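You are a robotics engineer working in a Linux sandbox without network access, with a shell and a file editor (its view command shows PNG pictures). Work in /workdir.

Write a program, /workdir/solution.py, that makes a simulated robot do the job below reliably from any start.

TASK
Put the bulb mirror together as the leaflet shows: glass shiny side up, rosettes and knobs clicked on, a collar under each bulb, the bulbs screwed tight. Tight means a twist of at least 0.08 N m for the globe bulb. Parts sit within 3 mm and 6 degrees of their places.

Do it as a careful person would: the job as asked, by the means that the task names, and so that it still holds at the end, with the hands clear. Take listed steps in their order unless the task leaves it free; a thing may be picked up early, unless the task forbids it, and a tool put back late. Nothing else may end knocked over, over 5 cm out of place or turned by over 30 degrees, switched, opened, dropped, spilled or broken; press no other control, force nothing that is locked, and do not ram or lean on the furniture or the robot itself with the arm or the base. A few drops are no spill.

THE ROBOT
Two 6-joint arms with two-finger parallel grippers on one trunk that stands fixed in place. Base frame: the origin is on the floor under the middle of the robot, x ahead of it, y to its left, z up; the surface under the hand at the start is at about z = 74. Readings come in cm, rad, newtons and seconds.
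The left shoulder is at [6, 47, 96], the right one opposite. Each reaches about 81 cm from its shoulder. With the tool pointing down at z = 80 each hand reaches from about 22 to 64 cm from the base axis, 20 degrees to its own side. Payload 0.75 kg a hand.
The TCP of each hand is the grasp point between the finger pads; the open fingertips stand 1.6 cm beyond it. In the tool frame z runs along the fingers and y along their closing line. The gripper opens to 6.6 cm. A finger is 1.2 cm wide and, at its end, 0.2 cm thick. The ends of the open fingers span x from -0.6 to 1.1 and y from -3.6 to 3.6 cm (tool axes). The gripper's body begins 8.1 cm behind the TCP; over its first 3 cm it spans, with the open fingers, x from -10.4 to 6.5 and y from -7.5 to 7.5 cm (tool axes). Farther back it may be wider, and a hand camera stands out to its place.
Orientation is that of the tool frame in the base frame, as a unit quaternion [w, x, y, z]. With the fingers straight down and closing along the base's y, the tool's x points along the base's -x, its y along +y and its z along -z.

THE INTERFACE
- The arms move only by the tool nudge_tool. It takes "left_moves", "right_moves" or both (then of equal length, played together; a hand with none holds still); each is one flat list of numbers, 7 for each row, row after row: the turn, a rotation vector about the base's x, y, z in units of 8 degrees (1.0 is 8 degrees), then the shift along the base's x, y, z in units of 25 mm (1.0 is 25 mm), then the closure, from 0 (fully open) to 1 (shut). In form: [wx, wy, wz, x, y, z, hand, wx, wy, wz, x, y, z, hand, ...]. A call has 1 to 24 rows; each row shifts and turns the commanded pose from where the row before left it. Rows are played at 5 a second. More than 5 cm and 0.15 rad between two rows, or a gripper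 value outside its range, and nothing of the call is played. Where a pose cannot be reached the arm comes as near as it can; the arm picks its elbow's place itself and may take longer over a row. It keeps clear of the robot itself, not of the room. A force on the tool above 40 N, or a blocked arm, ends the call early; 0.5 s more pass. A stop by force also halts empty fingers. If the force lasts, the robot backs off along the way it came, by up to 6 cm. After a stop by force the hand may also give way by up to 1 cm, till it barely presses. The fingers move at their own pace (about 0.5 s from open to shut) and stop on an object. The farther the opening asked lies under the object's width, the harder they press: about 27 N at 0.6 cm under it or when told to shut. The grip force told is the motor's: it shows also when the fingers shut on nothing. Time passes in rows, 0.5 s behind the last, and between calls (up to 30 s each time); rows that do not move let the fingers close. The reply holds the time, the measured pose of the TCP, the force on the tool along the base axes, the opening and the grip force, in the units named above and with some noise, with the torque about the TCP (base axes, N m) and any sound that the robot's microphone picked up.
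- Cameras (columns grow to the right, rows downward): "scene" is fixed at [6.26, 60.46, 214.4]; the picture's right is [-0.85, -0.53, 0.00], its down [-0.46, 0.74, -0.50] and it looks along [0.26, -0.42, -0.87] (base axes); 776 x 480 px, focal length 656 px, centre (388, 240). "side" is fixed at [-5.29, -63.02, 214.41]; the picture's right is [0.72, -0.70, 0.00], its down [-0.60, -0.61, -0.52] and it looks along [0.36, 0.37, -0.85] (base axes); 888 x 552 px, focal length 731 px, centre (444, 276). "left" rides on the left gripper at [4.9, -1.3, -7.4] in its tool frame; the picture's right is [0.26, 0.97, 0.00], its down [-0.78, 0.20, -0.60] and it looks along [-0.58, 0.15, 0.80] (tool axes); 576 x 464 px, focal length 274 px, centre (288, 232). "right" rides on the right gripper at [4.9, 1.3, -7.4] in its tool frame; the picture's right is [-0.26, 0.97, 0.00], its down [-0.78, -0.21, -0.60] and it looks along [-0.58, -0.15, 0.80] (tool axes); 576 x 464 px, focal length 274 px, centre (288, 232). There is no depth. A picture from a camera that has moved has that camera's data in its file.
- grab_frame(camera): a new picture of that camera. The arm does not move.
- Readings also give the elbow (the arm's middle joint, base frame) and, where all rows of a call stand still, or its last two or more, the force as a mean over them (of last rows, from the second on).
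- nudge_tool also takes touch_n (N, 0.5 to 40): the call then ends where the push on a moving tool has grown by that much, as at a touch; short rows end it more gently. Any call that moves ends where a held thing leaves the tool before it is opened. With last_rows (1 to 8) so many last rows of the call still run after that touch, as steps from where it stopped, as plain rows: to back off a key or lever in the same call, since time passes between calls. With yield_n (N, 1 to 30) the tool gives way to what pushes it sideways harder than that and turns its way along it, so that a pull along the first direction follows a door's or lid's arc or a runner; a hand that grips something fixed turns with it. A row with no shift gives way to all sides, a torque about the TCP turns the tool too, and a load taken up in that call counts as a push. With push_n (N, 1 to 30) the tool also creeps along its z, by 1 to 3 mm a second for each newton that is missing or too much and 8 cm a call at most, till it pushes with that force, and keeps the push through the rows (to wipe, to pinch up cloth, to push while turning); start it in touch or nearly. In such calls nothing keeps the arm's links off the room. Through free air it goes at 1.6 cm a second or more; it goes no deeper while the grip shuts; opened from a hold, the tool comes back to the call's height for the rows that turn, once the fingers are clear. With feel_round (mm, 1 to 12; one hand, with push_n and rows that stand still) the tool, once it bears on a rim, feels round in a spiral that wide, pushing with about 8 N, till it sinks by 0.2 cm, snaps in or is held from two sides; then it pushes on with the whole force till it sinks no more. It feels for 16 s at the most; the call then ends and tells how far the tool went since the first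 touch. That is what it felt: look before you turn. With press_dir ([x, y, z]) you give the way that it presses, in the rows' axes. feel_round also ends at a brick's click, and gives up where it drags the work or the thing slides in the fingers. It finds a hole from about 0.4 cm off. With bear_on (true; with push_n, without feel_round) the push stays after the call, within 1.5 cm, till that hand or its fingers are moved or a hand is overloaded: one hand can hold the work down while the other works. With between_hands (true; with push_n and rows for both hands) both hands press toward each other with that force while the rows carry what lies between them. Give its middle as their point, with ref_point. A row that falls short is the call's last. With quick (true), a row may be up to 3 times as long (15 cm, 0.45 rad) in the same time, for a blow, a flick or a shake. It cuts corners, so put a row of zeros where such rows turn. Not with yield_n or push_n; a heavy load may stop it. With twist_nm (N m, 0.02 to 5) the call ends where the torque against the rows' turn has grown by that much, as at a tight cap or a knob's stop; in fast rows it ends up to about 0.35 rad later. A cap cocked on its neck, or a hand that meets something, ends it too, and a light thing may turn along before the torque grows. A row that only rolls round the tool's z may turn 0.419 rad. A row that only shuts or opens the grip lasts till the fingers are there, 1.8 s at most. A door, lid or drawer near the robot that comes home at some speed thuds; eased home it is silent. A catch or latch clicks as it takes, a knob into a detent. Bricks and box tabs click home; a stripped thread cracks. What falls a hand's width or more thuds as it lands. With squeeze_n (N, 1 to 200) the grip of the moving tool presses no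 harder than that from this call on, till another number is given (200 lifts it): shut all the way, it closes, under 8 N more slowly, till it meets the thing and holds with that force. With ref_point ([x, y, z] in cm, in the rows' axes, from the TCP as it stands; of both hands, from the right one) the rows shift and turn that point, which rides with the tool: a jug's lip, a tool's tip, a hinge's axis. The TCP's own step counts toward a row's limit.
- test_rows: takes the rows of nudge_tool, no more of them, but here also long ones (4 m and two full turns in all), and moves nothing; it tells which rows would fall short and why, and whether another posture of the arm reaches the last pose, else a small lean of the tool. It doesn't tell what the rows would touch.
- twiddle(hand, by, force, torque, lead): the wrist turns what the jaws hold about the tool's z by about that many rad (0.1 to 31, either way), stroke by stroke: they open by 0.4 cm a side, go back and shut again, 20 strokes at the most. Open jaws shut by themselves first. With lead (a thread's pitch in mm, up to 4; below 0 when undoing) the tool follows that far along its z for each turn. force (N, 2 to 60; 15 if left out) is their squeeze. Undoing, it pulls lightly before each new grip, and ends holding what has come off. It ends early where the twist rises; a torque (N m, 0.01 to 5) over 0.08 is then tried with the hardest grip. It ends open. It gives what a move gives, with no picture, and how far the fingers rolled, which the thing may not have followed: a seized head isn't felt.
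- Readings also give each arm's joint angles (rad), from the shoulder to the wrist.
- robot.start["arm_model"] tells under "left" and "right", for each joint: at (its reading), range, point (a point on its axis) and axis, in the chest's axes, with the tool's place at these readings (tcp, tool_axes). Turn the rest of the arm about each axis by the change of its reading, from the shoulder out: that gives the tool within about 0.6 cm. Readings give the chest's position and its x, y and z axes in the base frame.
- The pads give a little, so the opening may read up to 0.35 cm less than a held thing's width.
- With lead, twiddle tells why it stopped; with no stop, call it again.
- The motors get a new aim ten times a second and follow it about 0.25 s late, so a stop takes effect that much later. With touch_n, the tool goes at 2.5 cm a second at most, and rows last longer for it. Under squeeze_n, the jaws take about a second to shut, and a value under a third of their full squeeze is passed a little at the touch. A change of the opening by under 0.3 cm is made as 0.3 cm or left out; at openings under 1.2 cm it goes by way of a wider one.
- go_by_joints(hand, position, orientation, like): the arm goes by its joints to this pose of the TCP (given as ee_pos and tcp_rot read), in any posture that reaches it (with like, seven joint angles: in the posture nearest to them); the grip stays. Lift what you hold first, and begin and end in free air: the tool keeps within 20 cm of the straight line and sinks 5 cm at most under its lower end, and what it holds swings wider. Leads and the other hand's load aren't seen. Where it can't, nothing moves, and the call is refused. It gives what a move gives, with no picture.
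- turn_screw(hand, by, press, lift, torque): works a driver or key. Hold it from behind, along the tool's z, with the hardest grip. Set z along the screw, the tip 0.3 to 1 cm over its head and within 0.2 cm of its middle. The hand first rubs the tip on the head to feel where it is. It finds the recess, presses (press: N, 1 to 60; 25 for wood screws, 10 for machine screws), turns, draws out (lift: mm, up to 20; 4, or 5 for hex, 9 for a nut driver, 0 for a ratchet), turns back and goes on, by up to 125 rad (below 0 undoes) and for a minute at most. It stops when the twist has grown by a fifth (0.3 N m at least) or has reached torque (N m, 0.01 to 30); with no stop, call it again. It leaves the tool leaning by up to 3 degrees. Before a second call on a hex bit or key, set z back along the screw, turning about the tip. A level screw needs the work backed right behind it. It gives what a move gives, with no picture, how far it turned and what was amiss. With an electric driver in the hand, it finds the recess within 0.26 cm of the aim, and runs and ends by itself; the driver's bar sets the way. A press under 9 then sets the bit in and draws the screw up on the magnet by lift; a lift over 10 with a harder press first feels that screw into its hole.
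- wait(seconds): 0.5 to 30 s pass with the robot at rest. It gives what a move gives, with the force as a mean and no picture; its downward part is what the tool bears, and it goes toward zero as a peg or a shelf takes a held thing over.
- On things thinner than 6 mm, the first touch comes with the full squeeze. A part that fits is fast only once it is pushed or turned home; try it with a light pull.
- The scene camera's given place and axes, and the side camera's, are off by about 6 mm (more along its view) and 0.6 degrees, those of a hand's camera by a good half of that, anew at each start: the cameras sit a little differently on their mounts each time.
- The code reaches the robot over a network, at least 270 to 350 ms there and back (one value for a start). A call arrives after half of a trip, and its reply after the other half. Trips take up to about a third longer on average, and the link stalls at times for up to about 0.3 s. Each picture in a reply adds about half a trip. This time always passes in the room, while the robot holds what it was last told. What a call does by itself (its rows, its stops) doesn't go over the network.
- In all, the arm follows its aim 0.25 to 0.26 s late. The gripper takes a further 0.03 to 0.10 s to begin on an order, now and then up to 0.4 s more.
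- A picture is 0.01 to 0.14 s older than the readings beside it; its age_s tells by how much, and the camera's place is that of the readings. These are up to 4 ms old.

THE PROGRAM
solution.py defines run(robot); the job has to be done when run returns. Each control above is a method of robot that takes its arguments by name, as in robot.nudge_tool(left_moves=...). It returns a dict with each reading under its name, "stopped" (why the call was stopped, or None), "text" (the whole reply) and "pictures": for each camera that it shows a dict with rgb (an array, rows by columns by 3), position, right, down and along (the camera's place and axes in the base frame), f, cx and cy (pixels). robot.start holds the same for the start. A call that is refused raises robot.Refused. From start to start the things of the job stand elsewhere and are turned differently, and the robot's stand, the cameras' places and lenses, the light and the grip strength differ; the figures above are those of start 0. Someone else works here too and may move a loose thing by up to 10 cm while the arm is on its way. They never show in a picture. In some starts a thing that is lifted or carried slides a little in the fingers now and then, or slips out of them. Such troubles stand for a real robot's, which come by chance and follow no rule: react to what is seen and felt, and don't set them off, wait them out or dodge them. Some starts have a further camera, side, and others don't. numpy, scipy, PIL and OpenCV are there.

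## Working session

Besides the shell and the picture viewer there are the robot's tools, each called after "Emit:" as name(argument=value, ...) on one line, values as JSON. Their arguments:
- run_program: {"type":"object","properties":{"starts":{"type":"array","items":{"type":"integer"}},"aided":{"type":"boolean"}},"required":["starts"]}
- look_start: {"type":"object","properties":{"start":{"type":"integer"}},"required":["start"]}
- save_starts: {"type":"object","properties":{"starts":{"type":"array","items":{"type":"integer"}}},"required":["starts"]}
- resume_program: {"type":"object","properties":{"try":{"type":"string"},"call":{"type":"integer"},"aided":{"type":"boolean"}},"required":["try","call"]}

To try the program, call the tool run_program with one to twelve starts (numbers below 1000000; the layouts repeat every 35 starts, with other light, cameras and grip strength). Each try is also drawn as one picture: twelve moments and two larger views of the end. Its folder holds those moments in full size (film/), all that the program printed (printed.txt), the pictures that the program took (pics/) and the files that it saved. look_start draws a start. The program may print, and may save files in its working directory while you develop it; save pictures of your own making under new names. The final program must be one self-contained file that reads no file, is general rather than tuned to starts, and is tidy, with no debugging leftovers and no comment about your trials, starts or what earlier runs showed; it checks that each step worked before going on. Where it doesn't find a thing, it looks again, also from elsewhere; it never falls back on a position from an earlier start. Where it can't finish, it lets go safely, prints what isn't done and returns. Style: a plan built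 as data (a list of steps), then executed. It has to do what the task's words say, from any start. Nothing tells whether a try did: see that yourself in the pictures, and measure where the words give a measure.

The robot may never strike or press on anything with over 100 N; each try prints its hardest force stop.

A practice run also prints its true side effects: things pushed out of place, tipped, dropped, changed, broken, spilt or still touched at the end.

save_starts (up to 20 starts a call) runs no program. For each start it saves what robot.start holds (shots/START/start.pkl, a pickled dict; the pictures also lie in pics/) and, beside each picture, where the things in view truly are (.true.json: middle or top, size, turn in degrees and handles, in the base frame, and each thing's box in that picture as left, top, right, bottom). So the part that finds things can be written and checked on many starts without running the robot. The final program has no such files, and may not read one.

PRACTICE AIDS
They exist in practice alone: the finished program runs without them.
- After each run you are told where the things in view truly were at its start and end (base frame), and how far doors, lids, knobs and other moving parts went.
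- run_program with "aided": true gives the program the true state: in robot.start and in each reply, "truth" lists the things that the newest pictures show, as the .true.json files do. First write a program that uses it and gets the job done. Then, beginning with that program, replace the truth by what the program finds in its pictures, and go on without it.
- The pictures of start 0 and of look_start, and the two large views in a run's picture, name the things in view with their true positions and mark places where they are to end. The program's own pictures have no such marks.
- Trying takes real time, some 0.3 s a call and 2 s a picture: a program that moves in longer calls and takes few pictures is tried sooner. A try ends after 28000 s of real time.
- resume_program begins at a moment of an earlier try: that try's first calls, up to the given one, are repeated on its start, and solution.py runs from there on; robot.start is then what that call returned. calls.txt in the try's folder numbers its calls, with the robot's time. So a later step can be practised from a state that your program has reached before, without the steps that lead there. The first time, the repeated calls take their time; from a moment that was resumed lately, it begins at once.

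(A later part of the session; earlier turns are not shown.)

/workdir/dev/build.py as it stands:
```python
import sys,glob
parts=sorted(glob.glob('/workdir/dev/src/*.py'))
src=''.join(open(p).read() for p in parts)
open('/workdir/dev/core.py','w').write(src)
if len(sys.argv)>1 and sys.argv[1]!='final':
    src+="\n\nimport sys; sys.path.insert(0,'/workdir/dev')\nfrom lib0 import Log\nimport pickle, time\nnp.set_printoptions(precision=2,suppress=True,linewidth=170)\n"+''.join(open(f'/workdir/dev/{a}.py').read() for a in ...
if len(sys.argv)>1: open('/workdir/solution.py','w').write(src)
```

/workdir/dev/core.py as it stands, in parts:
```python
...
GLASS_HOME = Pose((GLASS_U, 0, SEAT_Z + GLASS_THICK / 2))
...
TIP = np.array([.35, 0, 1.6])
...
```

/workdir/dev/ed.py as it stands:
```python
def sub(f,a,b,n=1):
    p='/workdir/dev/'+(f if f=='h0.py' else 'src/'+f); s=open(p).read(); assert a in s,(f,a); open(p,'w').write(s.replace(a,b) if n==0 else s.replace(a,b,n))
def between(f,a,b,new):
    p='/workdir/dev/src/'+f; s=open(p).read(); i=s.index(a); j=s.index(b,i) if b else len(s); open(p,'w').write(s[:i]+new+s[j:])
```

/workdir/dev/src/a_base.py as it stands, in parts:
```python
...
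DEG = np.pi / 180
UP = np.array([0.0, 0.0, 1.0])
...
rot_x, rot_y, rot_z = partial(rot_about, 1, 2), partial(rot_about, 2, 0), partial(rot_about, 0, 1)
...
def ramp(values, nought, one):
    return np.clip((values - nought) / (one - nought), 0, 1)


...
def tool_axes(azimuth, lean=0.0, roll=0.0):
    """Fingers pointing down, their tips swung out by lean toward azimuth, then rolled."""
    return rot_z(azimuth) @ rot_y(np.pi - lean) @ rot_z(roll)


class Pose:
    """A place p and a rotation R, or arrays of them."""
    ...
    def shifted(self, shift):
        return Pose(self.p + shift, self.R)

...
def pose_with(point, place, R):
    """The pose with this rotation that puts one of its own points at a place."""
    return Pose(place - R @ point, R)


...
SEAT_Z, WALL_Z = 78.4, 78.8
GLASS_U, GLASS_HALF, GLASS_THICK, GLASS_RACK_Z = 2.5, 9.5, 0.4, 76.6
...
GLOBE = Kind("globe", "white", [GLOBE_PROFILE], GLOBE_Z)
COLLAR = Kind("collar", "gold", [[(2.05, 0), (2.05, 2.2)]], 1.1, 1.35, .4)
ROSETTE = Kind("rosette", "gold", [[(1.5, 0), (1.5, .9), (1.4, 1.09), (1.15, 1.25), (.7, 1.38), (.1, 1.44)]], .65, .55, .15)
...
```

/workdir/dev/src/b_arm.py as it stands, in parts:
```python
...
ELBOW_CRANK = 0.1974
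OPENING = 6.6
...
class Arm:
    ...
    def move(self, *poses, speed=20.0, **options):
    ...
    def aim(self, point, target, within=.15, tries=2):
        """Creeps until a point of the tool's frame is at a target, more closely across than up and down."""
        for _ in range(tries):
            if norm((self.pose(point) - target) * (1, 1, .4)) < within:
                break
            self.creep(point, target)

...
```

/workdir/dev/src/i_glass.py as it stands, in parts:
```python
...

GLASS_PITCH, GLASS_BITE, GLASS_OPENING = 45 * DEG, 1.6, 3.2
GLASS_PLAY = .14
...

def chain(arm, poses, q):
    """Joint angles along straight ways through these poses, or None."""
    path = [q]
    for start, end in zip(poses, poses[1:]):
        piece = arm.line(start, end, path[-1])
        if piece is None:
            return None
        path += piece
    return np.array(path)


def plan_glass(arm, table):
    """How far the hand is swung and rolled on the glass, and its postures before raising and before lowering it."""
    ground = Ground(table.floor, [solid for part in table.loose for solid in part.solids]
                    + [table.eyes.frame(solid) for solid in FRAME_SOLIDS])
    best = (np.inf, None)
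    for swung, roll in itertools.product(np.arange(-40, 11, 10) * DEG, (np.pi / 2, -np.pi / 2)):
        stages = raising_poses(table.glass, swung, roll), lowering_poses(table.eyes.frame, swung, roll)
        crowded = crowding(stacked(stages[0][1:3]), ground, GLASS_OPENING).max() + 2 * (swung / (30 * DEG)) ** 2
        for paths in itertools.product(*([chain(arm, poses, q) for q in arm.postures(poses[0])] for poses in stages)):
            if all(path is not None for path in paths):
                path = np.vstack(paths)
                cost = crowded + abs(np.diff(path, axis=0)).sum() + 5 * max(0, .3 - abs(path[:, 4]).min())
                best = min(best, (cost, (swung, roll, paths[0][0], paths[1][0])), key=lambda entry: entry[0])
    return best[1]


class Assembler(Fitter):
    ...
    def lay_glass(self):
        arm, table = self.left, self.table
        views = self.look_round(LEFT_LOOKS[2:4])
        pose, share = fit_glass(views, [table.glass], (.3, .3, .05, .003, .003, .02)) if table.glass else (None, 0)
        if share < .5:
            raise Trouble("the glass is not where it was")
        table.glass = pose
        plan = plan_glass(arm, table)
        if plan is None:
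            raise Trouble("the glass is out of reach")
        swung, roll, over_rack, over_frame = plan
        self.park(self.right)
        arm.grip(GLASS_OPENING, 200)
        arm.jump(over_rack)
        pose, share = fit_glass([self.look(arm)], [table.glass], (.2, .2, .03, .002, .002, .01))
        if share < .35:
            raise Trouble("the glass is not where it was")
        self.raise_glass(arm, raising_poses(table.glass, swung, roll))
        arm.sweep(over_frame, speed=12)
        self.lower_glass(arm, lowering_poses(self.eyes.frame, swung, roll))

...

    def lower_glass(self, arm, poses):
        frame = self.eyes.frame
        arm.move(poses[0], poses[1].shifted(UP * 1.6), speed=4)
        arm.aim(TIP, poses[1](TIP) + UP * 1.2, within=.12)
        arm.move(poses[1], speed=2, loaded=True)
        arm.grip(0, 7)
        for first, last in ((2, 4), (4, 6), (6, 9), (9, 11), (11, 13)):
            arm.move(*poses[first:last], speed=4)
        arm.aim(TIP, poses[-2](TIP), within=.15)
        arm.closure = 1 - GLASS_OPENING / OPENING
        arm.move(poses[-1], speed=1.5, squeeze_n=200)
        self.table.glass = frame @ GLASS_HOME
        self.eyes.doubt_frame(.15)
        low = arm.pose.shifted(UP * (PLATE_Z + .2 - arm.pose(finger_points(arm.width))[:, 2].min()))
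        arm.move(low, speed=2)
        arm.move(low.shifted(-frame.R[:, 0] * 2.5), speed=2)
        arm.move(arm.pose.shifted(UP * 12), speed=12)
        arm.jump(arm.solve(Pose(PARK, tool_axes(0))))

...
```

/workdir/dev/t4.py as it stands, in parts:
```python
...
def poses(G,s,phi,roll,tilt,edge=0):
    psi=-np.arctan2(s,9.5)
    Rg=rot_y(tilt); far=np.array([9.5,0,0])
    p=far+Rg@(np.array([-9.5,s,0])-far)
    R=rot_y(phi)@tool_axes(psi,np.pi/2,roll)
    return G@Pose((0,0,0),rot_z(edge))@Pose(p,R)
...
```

View /workdir/v/a.png

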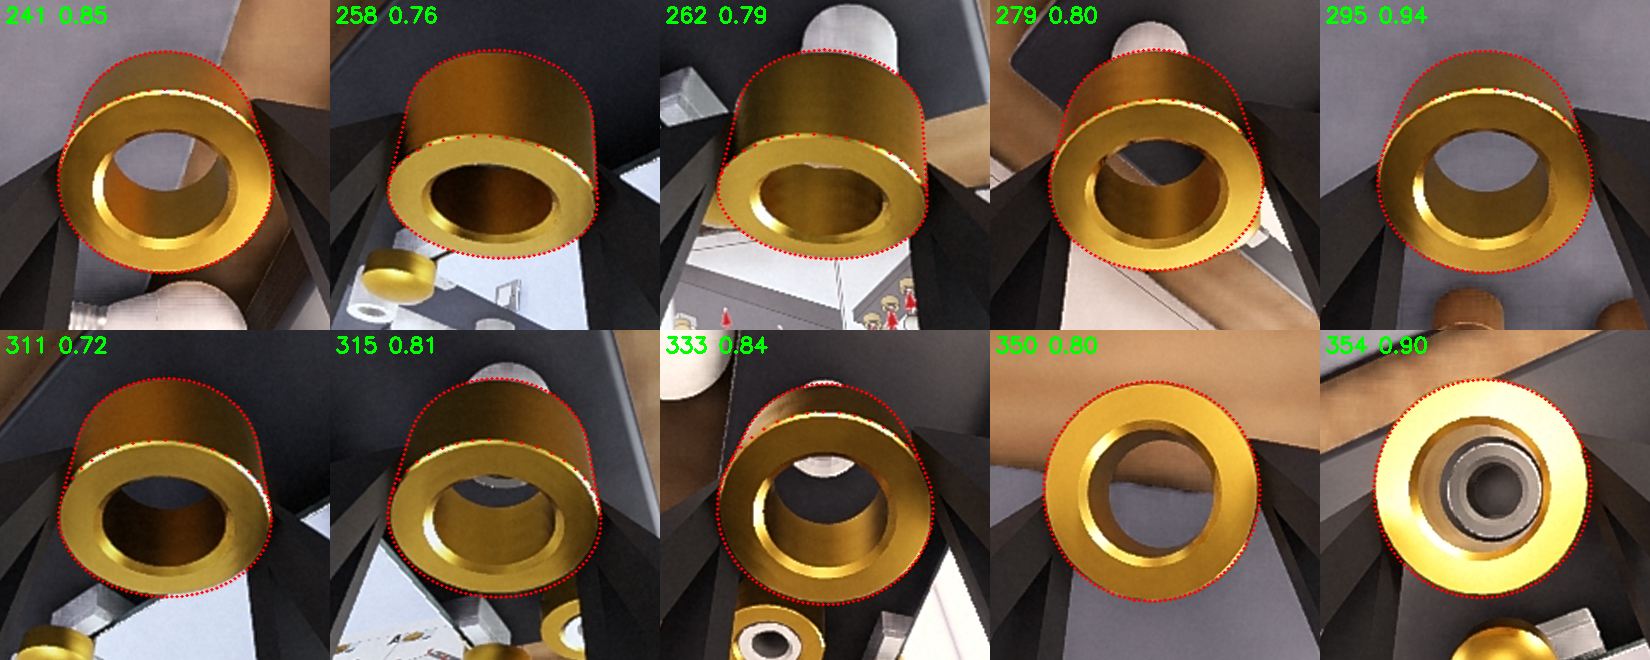

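```bash
cd /workdir/dev; python3 - <<'EOF'
from ed import *
sub('a_base.py',"[[(2.05, 0), (2.05, 2.2)]]","[[(2.1, 0), (2.1, 2.2)]]")
between('i_glass.py','GLASS_PITCH, GLASS_BITE','def chain','''GLASS_PITCH, GLASS_OPENING = 45 * DEG, 3.2
FIRST_BITE, USUAL_BITE = 1.6, 1.0
LOWERING_TILTS = np.linspace(GLASS_PITCH, 4 * DEG, 12)


def wedge_opening(bite, swung, tilt):
    """How far the glass keeps the fingers apart when they reach so far over its edge."""
    gap = GLASS_PITCH - tilt
    return (GLASS_THICK + (bite * np.cos(swung) + .5 * abs(np.sin(swung))) * np.sin(gap)) / np.cos(gap)


def edge_grip(hinge, swung, roll, bite, tilt, opening=None):
    """The tool's pose on the near edge of the glass, which is tilted up about its far edge at hinge.

    The fingers point down at GLASS_PITCH, one under the edge and one on top, so that they lever the glass up as they shut.
    """
    edge = rot_y(tilt) @ (-2 * GLASS_HALF, 0, 0)
    middle = edge + rot_y(GLASS_PITCH)[:, 2] * (opening or wedge_opening(bite, swung, tilt)) / 2
    return hinge @ pose_with(TIP - (0, 0, bite), middle, rot_y(GLASS_PITCH) @ tool_axes(swung, np.pi / 2, roll))


def raising_poses(glass, swung, roll):
    """From above the near edge, under it, and up till the glass hangs free."""
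    grip = partial(edge_grip, glass @ Pose((GLASS_HALF, 0, -GLASS_THICK / 2)), swung, roll, FIRST_BITE)
    before, under = (grip(0, GLASS_OPENING).shifted(-glass.R[:, 0] * back) for back in (2.2, .1))
    tilting = [grip(tilt) for tilt in np.linspace(0, GLASS_PITCH, 12)]
    return [before.shifted(UP * 7), before, under, *tilting, tilting[-1].shifted(UP * 5.5)]


def lowering_poses(frame, swung, roll, bite=USUAL_BITE):
    """The far edge comes down short of the far walls and slides up to them while the glass is lowered."""
    def grip(tilt, opening=None):
        short = np.interp(tilt / DEG, (10, 22, 45), (-.05, .35, .45))
        return edge_grip(frame @ Pose((GLASS_U + GLASS_HALF - short, 0, SEAT_Z)), swung, roll, bite, tilt, opening)
    tilting = [grip(tilt) for tilt in LOWERING_TILTS]
    return [tilting[0].shifted(UP * 3.7), *tilting, grip(LOWERING_TILTS[-1], GLASS_OPENING)]


''')
sub('i_glass.py',"self.lower_glass(arm, lowering_poses(self.eyes.frame, swung, roll))","self.lower_glass(arm, swung, roll)")
between('i_glass.py','    def lower_glass','        self.table.glass = frame @ GLASS_HOME','''    def lower_glass(self, arm, swung, roll):
        """Half way down, the opening of the fingers tells how deep the glass sits in them."""
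        frame = self.eyes.frame
        above, *poses = lowering_poses(frame, swung, roll)
        arm.move(above, poses[0].shifted(UP * 1.6), speed=4)
        arm.aim(TIP, poses[0](TIP) + UP * 1.2, within=.12)
        arm.move(poses[0], speed=2, loaded=True)
        arm.grip(0, 7)
        arm.move(*poses[1:3], speed=4)
        arm.move(*poses[3:7], speed=4)
        bites = np.array([.3, 2.0])
        bite = np.interp(arm.width + .03, wedge_opening(bites, swung, LOWERING_TILTS[6]), bites)
        above, *poses = lowering_poses(frame, swung, roll, bite)
        arm.move(*poses[7:-1], speed=4, loaded=True)
        arm.closure = 1 - GLASS_OPENING / OPENING
        arm.move(poses[-1], speed=1.5, squeeze_n=200, loaded=True)
''')
sub('i_glass.py',"""+ 5 * max(0, .3 - abs(path[:, 4]).min())""","""\\
                    + 5 * max(0, .3 - abs(path[:, 4]).min()) + 4 * ramp(path[:, 2].min() - ELBOW_CRANK, .6, .1) ** 2""")
EOF
echo '{"35":{"resume":["023_start35",15],"tries":1},"*":{"last":4,"tries":1}}' > cfg.json; python3 build.py h0; python3 -c "import core"
```

```text
(no output)
```

Emit:
resume_program(try="023_start35", call=383, aided=true)

```text
start 35: the program ran to its end; ended at 1199 s after 176 calls; force stops 0; side effects: bulb2 is still touched; picture: runs/024_start35/film.png
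truly, at the start (base frame, cm): bulb mirror frame middle [45.3, -5.1, 76.8], turned -90.0 degrees; square looking glass middle [51.3, 26.0, 76.8], turned -91.0 degrees; bulb collar middle [37.4, -28.8, 75.9], turned -65.0 degrees; bulb collar middle [40.8, -37.5, 75.9], turned -90.0 degrees; bulb collar middle [42.6, -44.1, 75.9], turned -21.0 degrees; bulb collar middle [28.5, -28.8, 75.6], turned 130.0 degrees; bulb collar middle [29.6, -37.5, 75.9], turned 6.0 degrees; bulb collar middle [32.3, -45.0, 75.9], turned 160.0 degrees; globe bulb middle [52.6, -30.1, 76.5], turned -165.0 degrees; globe bulb middle [64.8, -34.4, 75.7], turned -179.0 degrees; globe bulb middle [62.7, -48.1, 76.0], turned 160.0 degrees; globe bulb middle [46.4, -27.2, 76.2], turned -97.0 degrees; globe bulb middle [49.8, -37.5, 78.6], turned -90.0 degrees; globe bulb middle [49.8, -44.1, 78.6], turned -90.0 degrees; corner rosette middle [35.3, 35.7, 75.5], turned -165.0 degrees; corner rosette middle [33.7, 28.3, 75.5], turned -169.0 degrees
truly, at the end (base frame, cm): bulb mirror frame middle [45.2, -5.0, 76.8], turned -90.0 degrees; square looking glass middle [47.8, -5.1, 78.6], turned -90.0 degrees; bulb collar middle [56.2, 9.9, 78.3], turned -15.0 degrees; bulb collar middle [47.7, 9.8, 78.3], turned -30.0 degrees; bulb collar middle [56.3, -19.8, 78.3], turned -7.0 degrees; bulb collar middle [39.3, -19.8, 78.3], turned 161.0 degrees; bulb collar middle [39.2, 9.8, 78.3], turned -106.0 degrees; bulb collar middle [47.8, -19.7, 78.3], turned -174.0 degrees; globe bulb middle [52.6, -30.1, 76.5], turned -165.0 degrees; globe bulb middle [64.9, -34.7, 79.3], turned -172.0 degrees; globe bulb middle [62.6, -48.1, 76.0], turned 162.0 degrees; globe bulb middle [46.4, -27.2, 76.2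], turned -97.0 degrees; globe bulb middle [56.2, 9.8, 81.3], turned 40.0 degrees; globe bulb middle [56.2, -19.8, 81.3], turned -125.0 degrees; corner rosette middle [37.7, -15.1, 79.5], turned -81.0 degrees; corner rosette middle [37.6, 5.1, 79.5], turned 101.0 degrees
#15 call 383 t 0 set in the bulb at (11.0, 14.8)
  hop right [ 49.9  -37.53  80.25]  lean 32 open 5.7 -> [39.39  9.68 78.35] cost 3.7 @383
   again [-0.34  0.75  0.8 ] 0  truth[0 1 1] t0
   load 0.74 [0.13 0.02 0.21] lean 31 y 0   truth[0 1 0] t0
   load 0.65 [0.15 0.01 0.23] lean 32 y 1 reg  truth[-1  0  1] t1
   load 0.71 [0.13 0.01 0.25] lean 28 y 1 reg  truth[1 1 0] t1
   in c[0.8 1.3 5.2]  c[ 0.5 -0.4 -0. ]  F 5.9 
  hop left [39.32  9.67 83.8 ]  lean 24 open 5.7 -> goal cost 0.2 @400
   again [0.14 0.48 0.47] 0  truth[0 0 0] t0
   load 0.66 [0.3  0.01 0.2 ] lean 24 y 0 reg  truth[0 0 0] t1
   load 0.54 [0.31 0.   0.18] lean 24 y -0 reg  truth[-1  0  0] t1
   load 0.53 [0.31 0.   0.19] lean 25 y 0 reg  truth[-2  1  0] t2
   in c[-0.1  1.2 14. ]  c[-0.  -0.3  2.9]  c[-0.3  0.5 -0.2]  F 2.4 
  regs --++++++ cpu 11 
#16 call 419 t 807 screw tight the bulb at (11.0, 14.8)
  strokes ('left', 35, array([-90.,  10.]))
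 0.06 0.06 0.05 0.06 0.06 0.11 0.09 0.06 0.10 0.09 0.30 0.20 0.02  regs - cpu 1 
#17 call 475 t 974 set in the bulb at (11.0, -14.8)
  hop right [ 49.95 -44.11  80.25]  lean 24 open 5.7 -> goal cost 0.3 @475
   again [-0.84 -1.5   0.61] 0  truth[0 0 1] t0
   load 0.70 [0.39 0.02 0.13] lean 24 y -1   truth[0 0 1] t0
   load 0.61 [0.33 0.01 0.25] lean 25 y -1 reg  truth[ 0 -1  0] t0
   load 0.69 [0.32 0.   0.27] lean 22 y 0 reg  truth[1 0 0] t1
   in c[0.9 0.6 5.2]  c[ 0.3 -0.3 -0.7]  F 2.2 
  regs --++ cpu 7 
#18 call 493 t 1012 screw tight the bulb at (11.0, -14.8)
  strokes ('right', 15, array([-20.,  80.]))
 0.09 0.11 0.10 0.10 0.05 0.09 0.06 0.09 0.04 0.05 0.25 0.26 0.04  regs + cpu 1 
#19 call 547 t 1171 set in the bulb at (2.5, 14.8)
  hop right [ 66.34 -34.42  76.5 ] [0.95 0.03 0.3 ] lean 96 open 5.7 -> [ 37.77 -42.67  75.28] cost 5.1 @547
   again [-0.16 -0.69 -0.54] 21  truth[ 2  0 -2] t71
  hop right [ 66.33 -34.49  76.44] [ 0.78 -0.06  0.62] lean 64 open 5.7 -> goal cost 2.8 @549
   again [0.19 0.11 0.82] 7  truth[1 0 0] t71
   load 0.72 [0.02 0.02 0.43] lean 73 y -12   truth[0 1 1] t71
set in the bulb at (2.5, 14.8): the bulb cannot be set down as it is held
  regs --- cpu 11 FAILED
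end call 558 t 1197.8
```

```bash
cd /workdir; ls; ls dev dev/src; wc -l dev/src/*; cat cfg.json
```

```text
dev
pics
runs
shots
solution.py
start0
v
dev:
__pycache__
ba0.pkl
ba0.py
build.py
cfg.json
core.py
e1.py
ed.py
fing.py
fing2.py
h0.py
k2.py
kin0.py
kin1.py
lib0.py
p0.py
p1.py
p10.py
p11.py
p12.py
p2.py
p3.py
p4.py
p5.py
p6.py
p7.py
p8.py
p9.py
parts.pkl
q1.py
q2.py
q3.py
q4.py
src
t1.py
t2.py
t3.py
t4.py
t5.py
t6.py
u.py
vv.py
w.py
worlds.pkl
x0.py
x1.py
x2.py
x3.py
x4.py
x5.py
x6.py
x7.py
x8.py
x9.py

dev/src:
a_base.py
b_arm.py
c_vision.py
c_vision2.py
d_eyes.py
e_table.py
f_routes.py
g_hands.py
h_parts.py
i_glass.py
j_plan.py
   224 dev/src/a_base.py
   289 dev/src/b_arm.py
   312 dev/src/c_vision.py
   214 dev/src/c_vision2.py
   122 dev/src/d_eyes.py
   168 dev/src/e_table.py
   209 dev/src/f_routes.py
   132 dev/src/g_hands.py
   210 dev/src/h_parts.py
   169 dev/src/i_glass.py
    42 dev/src/j_plan.py
  2091 total
```

```bash
cd /workdir/dev; cat src/a_base.py src/b_arm.py
```

```text
"""Assembles the bulb mirror: glass, rosettes, collars, bulbs and knobs, in the leaflet's order.

Lengths are in cm and angles in rad unless a name says otherwise. Both arms and all cameras are
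calibrated against the mirror's frame, whose shape is known, and every later picture of the frame
refines that calibration.
"""
import copy
import itertools
from dataclasses import dataclass
from functools import cache, partial

import cv2
import numpy as np
from scipy.spatial.transform import Rotation

cv2.setNumThreads(1)
DEG = np.pi / 180
UP = np.array([0.0, 0.0, 1.0])


class Trouble(Exception):
    """A step did not work out; the message says how."""


# ---------------------------------------------------------------- geometry

def norm(v):
    return float(np.linalg.norm(v))


def unit(v):
    return np.asarray(v, float) / max(norm(v), 1e-9)


def rot(vector):
    return cv2.Rodrigues(np.asarray(vector, float))[0]


def rot_about(i, j, angles):
    """Rotations that turn axis i toward axis j, for one angle or an array of them."""
    R = np.zeros(np.shape(angles) + (3, 3))
    R[..., i, i] = R[..., j, j] = np.cos(angles)
    R[..., j, i] = np.sin(angles)
    R[..., i, j], R[..., 3 - i - j, 3 - i - j] = -R[..., j, i], 1
    return R


rot_x, rot_y, rot_z = partial(rot_about, 1, 2), partial(rot_about, 2, 0), partial(rot_about, 0, 1)


def turn_of(matrix):
    return Rotation.from_matrix(matrix).as_rotvec()


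def angle_between(a, b):
    return float(np.arccos(np.clip(unit(a) @ unit(b), -1, 1)))


def wrap(a):
    return (a + np.pi) % (2 * np.pi) - np.pi


def ramp(values, nought, one):
    return np.clip((values - nought) / (one - nought), 0, 1)


def heading(v):
    return float(np.arctan2(v[1], v[0]))


def level(azimuth):
    return np.array([np.cos(azimuth), np.sin(azimuth), 0.0])


def swing(start, end):
    """The smallest rotation that takes one direction to another."""
    cross = np.cross(start, end)
    return rot((unit(cross) if norm(cross) > 1e-9 else np.array([1.0, 0, 0])) * angle_between(start, end))


def tool_axes(azimuth, lean=0.0, roll=0.0):
    """Fingers pointing down, their tips swung out by lean toward azimuth, then rolled."""
    return rot_z(azimuth) @ rot_y(np.pi - lean) @ rot_z(roll)


class Pose:
    """A place p and a rotation R, or arrays of them."""

    def __init__(self, p=(0, 0, 0), R=np.eye(3)):
        self.p, self.R = np.array(p, float), np.array(R, float)

    def __matmul__(self, other):
        return Pose(self.p + (self.R @ other.p[..., None])[..., 0], self.R @ other.R)

    def __call__(self, points):
        return np.asarray(points) @ self.R.swapaxes(-1, -2) + (self.p[..., None, :] if self.p.ndim > 1 else self.p)

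    def __getitem__(self, index):
        return Pose(self.p[index], self.R[index])

    def inverse(self):
        return Pose(-self.R.T @ self.p, self.R.T)

    def shifted(self, shift):
        return Pose(self.p + shift, self.R)

    def moved(self, step):
        return Pose(self.p + step[:3], rot(step[3:]) @ self.R)

    def step_to(self, other):
        return np.concatenate([other.p - self.p, turn_of(other.R @ self.R.T)])


def pose_with(point, place, R):
    """The pose with this rotation that puts one of its own points at a place."""
    return Pose(place - R @ point, R)


def stacked(poses):
    return Pose([pose.p for pose in poses], [pose.R for pose in poses])


def ring(radius, z, centre=(0, 0), count=32):
    a = np.linspace(0, 2 * np.pi, count, endpoint=False)
    return np.column_stack([centre[0] + radius * np.cos(a), centre[1] + radius * np.sin(a), np.full(count, z)])


def lathe(profile, centre=(0, 0), count=32):
    return np.vstack([ring(radius, z, centre, count) for radius, z in profile])


def box(xs, ys, zs):
    return np.array(list(itertools.product(xs, ys, zs)), float)


# ---------------------------------------------------------------- the kit's measures

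TABLE_Z = 74.0
MAT_Z, MAT_HALF = 74.8, (15.4, 10.35)
PLATE_Z = 77.22
PLATE_HALF = (14.5, 18.0)
SOCKET_Z, SOCKET_R = 79.4, 1.22
SOCKETS = [(u, v) for u in (11.0, 2.5, -6.0) for v in (14.8, -14.8)]
SEAT_Z, WALL_Z = 78.4, 78.8
GLASS_U, GLASS_HALF, GLASS_THICK, GLASS_RACK_Z = 2.5, 9.5, 0.4, 76.6
CORNERS = [(1, 1), (1, -1), (-1, 1), (-1, -1)]
PIN_OFFSET = 10.1
PINS = [(GLASS_U + a * PIN_OFFSET, b * PIN_OFFSET) for a, b in CORNERS]
SHAFTS = [(-12.0, 4.5), (-12.0, -4.5)]

RACK_RAILS = [box((-7.6, 7.6), (y - 1, y + 1), (MAT_Z, GLASS_RACK_Z)) for y in (-4.75, 4.75)]
GLOBE_Z, GLOBE_R, THREAD_PITCH = 5.45, 2.25, .3
LYING_TILT = 71 * DEG
GLOBE_PROFILE = [(GLOBE_R * np.cos(a), GLOBE_Z + GLOBE_R * np.sin(a)) for a in np.linspace(-90, 90, 17) * DEG]


class Kind:
    """A turned part: convex pieces given as (radius, height) profiles, and the shade in which it stands out.

    The pads take it at grip_z over its base, with the fingertips no lower than tip_z.
    """

    def __init__(self, name, shade, pieces, middle, grip_z=0.0, tip_z=0.0):
        self.name, self.shade, self.grip_z, self.tip_z = name, shade, grip_z, tip_z
        self.solids = [lathe(piece) for piece in pieces]
        self.radius, self.height = np.vstack(pieces).max(0)
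        self.rim = ring(*pieces[0][1], count=48) if pieces[0] is not GLOBE_PROFILE else np.zeros((0, 3))
        self.middle = np.array([0, 0, middle])
        self.ball = self.radius if pieces[0] is GLOBE_PROFILE else (self.radius + np.hypot(self.radius, middle)) / 2


BULB = Kind("bulb", "white", [GLOBE_PROFILE, [(.77, 2.05), (1.83, 4.2)], [(.25, 0), (.61, .5), (.62, 2.05)]], GLOBE_Z)
GLOBE = Kind("globe", "white", [GLOBE_PROFILE], GLOBE_Z)
COLLAR = Kind("collar", "gold", [[(2.1, 0), (2.1, 2.2)]], 1.1, 1.35, .4)
ROSETTE = Kind("rosette", "gold", [[(1.5, 0), (1.5, .9), (1.4, 1.09), (1.15, 1.25), (.7, 1.38), (.1, 1.44)]], .65, .55, .15)
WHITE_KNOB = Kind("white knob", "white", [[(1.39, 0), (1.39, 1.8)]], .9, 1.1, .35)
ORANGE_KNOB = Kind("orange knob", "orange", [[(1.39, 0), (1.39, 1.8)]], .9, 1.1, .35)
STAND = Kind("stand", "brown", [[(1.38, 0), (1.38, 1.8)]], .9)


@dataclass(frozen=True)
class Slot:
    """A place on the frame for a part, whose base first touches there at the height top and is home at home."""
    kind: Kind
    at: tuple
    top: float
    home: float

    def pose(self, frame):
        return Pose(frame((*self.at, self.home)))


ROSETTE_SLOTS = [Slot(ROSETTE, at, 79.5, WALL_Z) for at in PINS]
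COLLAR_SLOTS = [Slot(COLLAR, at, SOCKET_Z, PLATE_Z) for at in SOCKETS]
BULB_SLOTS = [Slot(BULB, at, SOCKET_Z, 78.35) for at in SOCKETS]
KNOB_SLOTS = [Slot(WHITE_KNOB, SHAFTS[0], 78.3, 77.35), Slot(ORANGE_KNOB, SHAFTS[1], 78.3, 77.35)]
TIGHT_Z = 77.45


@dataclass(eq=False)
class Part:
    kind: Kind
    pose: Pose
    match: float = 0.0

    @property
    def centre(self):
        return self.pose(self.kind.middle)

    @property
    def axis(self):
        return self.pose.R[:, 2]

    @property
    def solids(self):
        return [self.pose(solid) for solid in self.kind.solids]

    def seen_from(self, pose):
        """The same part in the frame in which its own frame has this pose."""
        return Part(self.kind, pose @ self.pose, self.match)


def part_at(kind, centre, axis=UP):
    return Part(kind, Pose(centre - unit(axis) * kind.middle[2], swing(UP, axis)))

# ---------------------------------------------------------------- the arms

JOINTS = [0, 1, 3, 4, 5, 6]
ELBOW_CRANK = 0.1974
OPENING = 6.6
SLACK = np.array([6.5, 12.0, 7.0, 3.5, 3.0, 4.0]) / 1000
GIVE_PER_NM = np.array([12.0, 4.0, 5.0, 12.0, 6.0, 20.0]) / 1000
SAG_PER_NM = np.array([0.0, 2.6, 2.7, 0.0, 4.0, 0.0]) / 1000


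class Arm:
    """Kinematics and motion of one arm. Joint angles are those of a right arm; a left one is mirrored."""

    def __init__(self, robot, name):
        self.robot, self.name = robot, name
        model = robot.start["arm_model"][name]
        points = np.array(model["point"])
        self.side = 1 if name == "left" else -1
        self.mirror = np.array([-self.side, 1, 1, -self.side, 1, -self.side])
        self.shoulder = points[1] + robot.start["chest position"]
        self.upper, self.fore = norm(points[3] - points[1]), norm(points[5] - points[3])
        self.hand = norm(np.array(model["tcp"]) - points[5])
        self.limits = np.array(model["range"])[JOINTS]
        self.errors = np.zeros(21)
        self.closure = 0.0
        self.astray = False
        self.heard = ""
        self.load = None
        self.read(robot.start)
        self.command = self.joints.copy()
        self.bias = -self.sag(self.joints)

    def read(self, reply):
        quaternion = np.roll(reply[self.name + "_tcp_rot"], -1)
        self.reading = Pose(reply[self.name + "_ee_pos"], Rotation.from_quat(quaternion).as_matrix())
        self.joints = np.array(reply[self.name + "_joint angles"])[JOINTS] * self.mirror
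        for _ in range(2):
            miss = self.forward(self.joints).step_to(self.reading) / [.02, .02, .02, .001, .001, .001]
            rate = self.jacobian(self.joints) / np.array([.02, .02, .02, .001, .001, .001])[:, None]
            self.joints = self.joints + np.linalg.solve(rate.T @ rate + np.eye(6) / .003 ** 2, rate.T @ miss)
        self.width = reply[self.name + "_width"]
        self.twist = reply[self.name + "_moment"][2]

    def links(self, q):
        """Elbow, wrist, the forearm's axes and the tool's axes at these joint angles."""
        waist = rot_z(q[0])
        elbow = self.shoulder + waist @ rot_y(q[1] + ELBOW_CRANK)[:, 2] * self.upper
        forearm = waist @ rot_y(q[1] + q[2]) @ rot_z(q[3])
        return elbow, elbow + forearm[:, 2] * self.fore, forearm, forearm @ rot_y(q[4]) @ rot_z(q[5])

    def forward(self, q):
        _, wrist, _, R = self.links(q)
        return Pose(wrist + R[:, 2] * self.hand, R)

    def jacobian(self, q):
        elbow, wrist, forearm, R = self.links(q)
        across = rot_z(q[0])[:, 1]
        axes = np.array([UP, across, across, forearm[:, 2], forearm[:, 1], R[:, 2]])
        levers = wrist + R[:, 2] * self.hand - np.array([self.shoulder, self.shoulder, elbow, wrist, wrist, wrist])
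        return np.vstack([np.cross(axes, levers).T, axes.T])

    def inverse(self, pose):
        """Joint angles for a pose or an array of poses, with the wrist bent forward; nan where out of reach."""
        x, y, z = np.moveaxis(pose.p - pose.R[..., 2] * self.hand - self.shoulder, -1, 0)
        cosine = (x * x + y * y + z * z - self.upper ** 2 - self.fore ** 2) / (2 * self.upper * self.fore)
        bend, waist = np.arccos(np.where(abs(cosine) < 1, cosine, np.nan)), np.arctan2(y, x)
        pitch = np.arctan2(np.hypot(x, y), z) - np.arctan2(self.fore * np.sin(bend), self.upper + self.fore * cosine)
        M = (rot_z(waist) @ rot_y(pitch + bend)).swapaxes(-1, -2) @ pose.R
        return np.stack([waist, pitch - ELBOW_CRANK, bend + ELBOW_CRANK, np.arctan2(M[..., 1, 2], M[..., 0, 2]),
                         np.arccos(np.clip(M[..., 2, 2], -1, 1)), np.arctan2(M[..., 2, 1], -M[..., 2, 0])], -1)

    def strain(self, poses):
        """How awkward each of these poses is for the arm; infinite where it is out of the question."""
        q = self.inverse(poses)
        rooms = np.minimum(q - self.errors[:6] - self.limits[:, 0], self.limits[:, 1] + self.errors[:6] - q)
        shares = np.array([ramp(q[..., 2] - ELBOW_CRANK, .75, .25), ramp(q[..., 4], .6, .12),
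                           ramp(rooms[..., 1], .15, .02), ramp(rooms[..., 2:].min(-1), .5, .13)])
        cost = np.tensordot([4, 6, 3, 3], shares ** 2, 1) + .2 * q[..., 3] ** 2 + .08 * q[..., 5] ** 2
        return np.where(np.all(shares < 1, axis=0), cost, np.inf)

    def weight_torques(self, q):
        """What the arm's own weight puts on its joints, in N m."""
        elbow, wrist, forearm, R = self.links(q)
        out = level(q[0])
        masses = np.array([(self.shoulder + elbow) / 2, (elbow + wrist) / 2, wrist + R[:, 2] * 7])
        hand_arm = np.cross(masses[2] - wrist, -UP)
        return 0.088 * np.array([0, (masses - self.shoulder).sum(0) @ out, (masses[1:] - elbow).sum(0) @ out,
                                 hand_arm @ forearm[:, 2], hand_arm @ forearm[:, 1], 0])

    def sag(self, q):
        return -SAG_PER_NM * self.weight_torques(q)

    def joint_errors(self, q, errors):
        return errors[:6] + np.array([0, errors[6], errors[7], errors[8], errors[8], 0]) * self.weight_torques(q)

    def base_error(self, errors):
        R = rot(errors[12:15])
        return Pose(self.shoulder + errors[9:12] - R @ self.shoulder, R)

    def true_pose(self, q, errors=None):
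        """Where the tool really is when the motors read q."""
        errors = self.errors if errors is None else errors
        return self.base_error(errors) @ self.forward(q + self.joint_errors(q, errors))

    @property
    def pose(self):
        return self.true_pose(self.joints)

    def postures(self, pose):
        """All motor readings at which the tool really has this pose."""
        q = self.inverse(self.base_error(self.errors).inverse() @ pose)
        flipped = np.array([*q[:3], wrap(q[3] + np.pi), -q[4], wrap(q[5] + np.pi)])
        found = [q - self.joint_errors(q, self.errors) for q in (q, flipped) if q[2] > ELBOW_CRANK + .12]
        return [q for q in found if np.all(q > self.limits[:, 0]) and np.all(q < self.limits[:, 1])]

    def solve(self, pose, near=None):
        """The posture nearest to the given one, or else the one with the wrist bent forward; None if there is none."""
        return min(self.postures(pose), default=None,
                   key=lambda q: -q[4] if near is None else abs(q - near)[3:] @ (2, 1, .5))

    def call(self, control, **options):
        reply = getattr(self.robot, control)(**options)
        self.read(reply)
        return reply

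    def rows(self, commands):
        """The rows that take the commanded pose through these joint commands."""
        poses = [self.forward(q) for q in (self.command, *commands)]
        steps = [a.step_to(b) for a, b in zip(poses, poses[1:])]
        return np.array([[*(step[3:] / (8 * DEG)), *(step[:3] / 2.5), self.closure] for step in steps])

    def resync(self):
        """After the robot has moved the commanded pose by itself, takes it to be where the arm rests."""
        self.command = self.joints + self.sag(self.joints)
        self.bias, self.astray = np.zeros(6), True

    def commands_for(self, path):
        """Joint commands for a dense list of joint angles, allowing for sag and friction, and the slack they end with."""
        slack = self.command - self.joints - self.sag(self.joints) - self.bias
        commands, anchor = [self.command], self.joints
        for q in path:
            gone = q - anchor
            moving = abs(gone) > .0004
            slack = np.where(moving, np.sign(gone) * SLACK * np.minimum(1, .5 + abs(gone) / .004), slack)
            anchor = np.where(moving, q, anchor)
            command = q + self.sag(q) + self.bias + slack
            command[2] = max(command[2], ELBOW_CRANK + .08)
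            commands.append(np.clip(command, self.limits[:, 0] + .005, self.limits[:, 1] - .005))
        return np.array(commands), slack

    def clock(self, commands, speed):
        """How many rows have passed at each of these commands."""
        poses = [self.forward(c) for c in commands]
        steps = np.array([a.step_to(b) for a, b in zip(poses, poses[1:])])
        cost = np.max([np.linalg.norm(steps[:, :3], axis=1) / min(4.5, speed / 5),
                       np.linalg.norm(steps[:, 3:], axis=1) / min(.125, speed / 60),
                       abs(np.diff(commands, axis=0)).max(1) / .25], axis=0)
        return np.concatenate([[0], np.cumsum(cost + 1e-6)])

    def learn_bias(self, before, slack):
        tension = self.command - self.joints - self.sag(self.joints) - self.bias
        moved = (abs(self.joints - before) > .004) & (abs(slack) > .9 * SLACK)
        self.bias = self.bias + np.where(moved, .7 * (tension - slack), tension - np.clip(tension, -SLACK, SLACK))

    def follow(self, path, speed=20.0, **options):
        return follow({self: path}, speed, **options)

    def line(self, start, end, near):
        """Joint angles along the straight way between two poses, or None if the arm cannot keep to it."""
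        step = start.step_to(end)
        count = int(max(norm(step[:3]) / 1.5, norm(step[3:]) / .08)) + 1
        path = []
        for share in np.arange(1, count + 1) / count:
            q = self.solve(start.moved(step * share), near)
            if q is None or abs(q - near).max() > .7:
                return None
            path.append(q)
            near = q
        return path

    def move(self, *poses, speed=20.0, **options):
        path, start = [self.joints], self.pose
        for pose in poses:
            piece = self.line(start, pose, path[-1])
            if piece is None:
                raise Trouble(f"the {self.name} arm cannot reach {np.round(pose.p)}")
            path, start = path + piece, pose
        return self.follow(path[1:], speed, **options)

    def sweep(self, q, speed=20.0, **options):
        return self.follow(blend(self.joints, q), speed, **options)

    def creep(self, point, target, speed=4.0, **options):
        """Brings a point of the tool's frame to a target nearby with the three joints that do it most finely."""
        q, path = self.joints.copy(), []
        start = self.pose(point)
        count = int(norm(target - start) / .25) + 1
        for share in np.arange(1, count + 1) / count:
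            pose, rates = self.true_pose(q), self.jacobian(q)
            rates = rates[:3] + np.cross(rates[3:].T, pose.R @ point).T
            q[:3] += np.linalg.solve(rates[:, :3], start + (target - start) * share - pose(point))
            path.append(q.copy())
        return self.follow(path, speed, **options)

    def lean_on(self, point, force):
        """Adds this much force (N) at a point of the tool's frame to what the tool presses with."""
        rates = self.jacobian(self.joints)
        rates = rates[:3] + np.cross(rates[3:].T, self.pose.R @ point).T
        change = GIVE_PER_NM * (rates.T @ force) / 100
        rows = self.rows([self.command + change * share for share in (.5, 1)])
        self.command = self.command + change
        return play({self: rows})

    def relax(self):
        """Stops pressing, without moving."""
        command = self.joints + self.sag(self.joints) + self.bias
        rows = self.rows([(self.command + command) / 2, command])
        self.command = command
        return play({self: rows})

    def aim(self, point, target, within=.15, tries=2):
        """Creeps until a point of the tool's frame is at a target, more closely across than up and down."""
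        for _ in range(tries):
            if norm((self.pose(point) - target) * (1, 1, .4)) < within:
                break
            self.creep(point, target)

    def feel(self, width_mm, force):
        """Feels round for a hole or a pin below the load, and pushes down into it with this force."""
        reply = self.call("nudge_tool", **{self.name + "_moves": self.rows([self.command] * 3).ravel().tolist()},
                          feel_round=width_mm, push_n=force, press_dir=[0, 0, -1])
        self.heard += reply.get("heard", "")
        self.resync()

    def jump(self, q):
        """Goes to these joint angles by the robot's own way through free air."""
        command = q + self.sag(q)
        pose, like = self.forward(command), np.zeros(7)
        like[JOINTS] = command * self.mirror
        self.call("go_by_joints", hand=self.name, position=pose.p.tolist(), like=like.tolist(),
                  orientation=np.roll(Rotation.from_matrix(pose.R).as_quat(), 1).tolist())
        self.command, self.bias, self.astray = command, np.zeros(6), False

    def grip(self, width, squeeze=None):
        self.closure = float(np.clip(1 - width / OPENING, 0, 1))
        options = {} if squeeze is None else {"squeeze_n": squeeze}
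        return play({self: self.rows([self.command] * (1 if squeeze is None else 3))}, **options)


def blend(start, end):
    """Joint angles in even steps between two postures."""
    return list(np.linspace(start, end, int(abs(end - start).max() / .05) + 2)[1:])


def play(rows, **options):
    """Plays rows on one arm or on both together and returns the last reply; a stop is a Trouble."""
    arms = list(rows)
    for first in range(0, len(rows[arms[0]]), 24):
        moves = {arm.name + "_moves": rows[arm][first:first + 24].ravel().tolist() for arm in arms}
        reply = arms[0].robot.nudge_tool(**moves, **options)
        for arm in arms:
            arm.read(reply)
            arm.heard += reply.get("heard", "")
            if reply["stopped"] or "out of reach" in reply["text"]:
                arm.resync()
        if reply["stopped"]:
            raise Trouble(reply["stopped"])
    return reply


def follow(paths, speed, loaded=False, **options):
    """Takes one arm, or both in step, along dense lists of joint angles."""
    plans = {arm: (*arm.commands_for(path), arm.joints) for arm, path in paths.items()}
    clocks = {arm: arm.clock(plan[0], speed) for arm, plan in plans.items()}
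    needed = max(clock[-1] for clock in clocks.values())
    shares = np.ones(int(np.ceil(needed)) + (2 if needed > 2.5 else 0))
    if len(shares) > 3:
        shares[[0, -2, -1]] = .55, .7, .3
    shares = np.cumsum(shares) / shares.sum()
    rows = {arm: arm.rows(np.column_stack([np.interp(shares * clock[-1], clock, joint) for joint in plans[arm][0].T]))
            for arm, clock in clocks.items()}
    for arm, plan in plans.items():
        arm.command = plan[0][-1]
    reply = play(rows, **options)
    for arm, (_, slack, before) in plans.items():
        if not loaded:
            arm.learn_bias(before, slack)
    return reply
```

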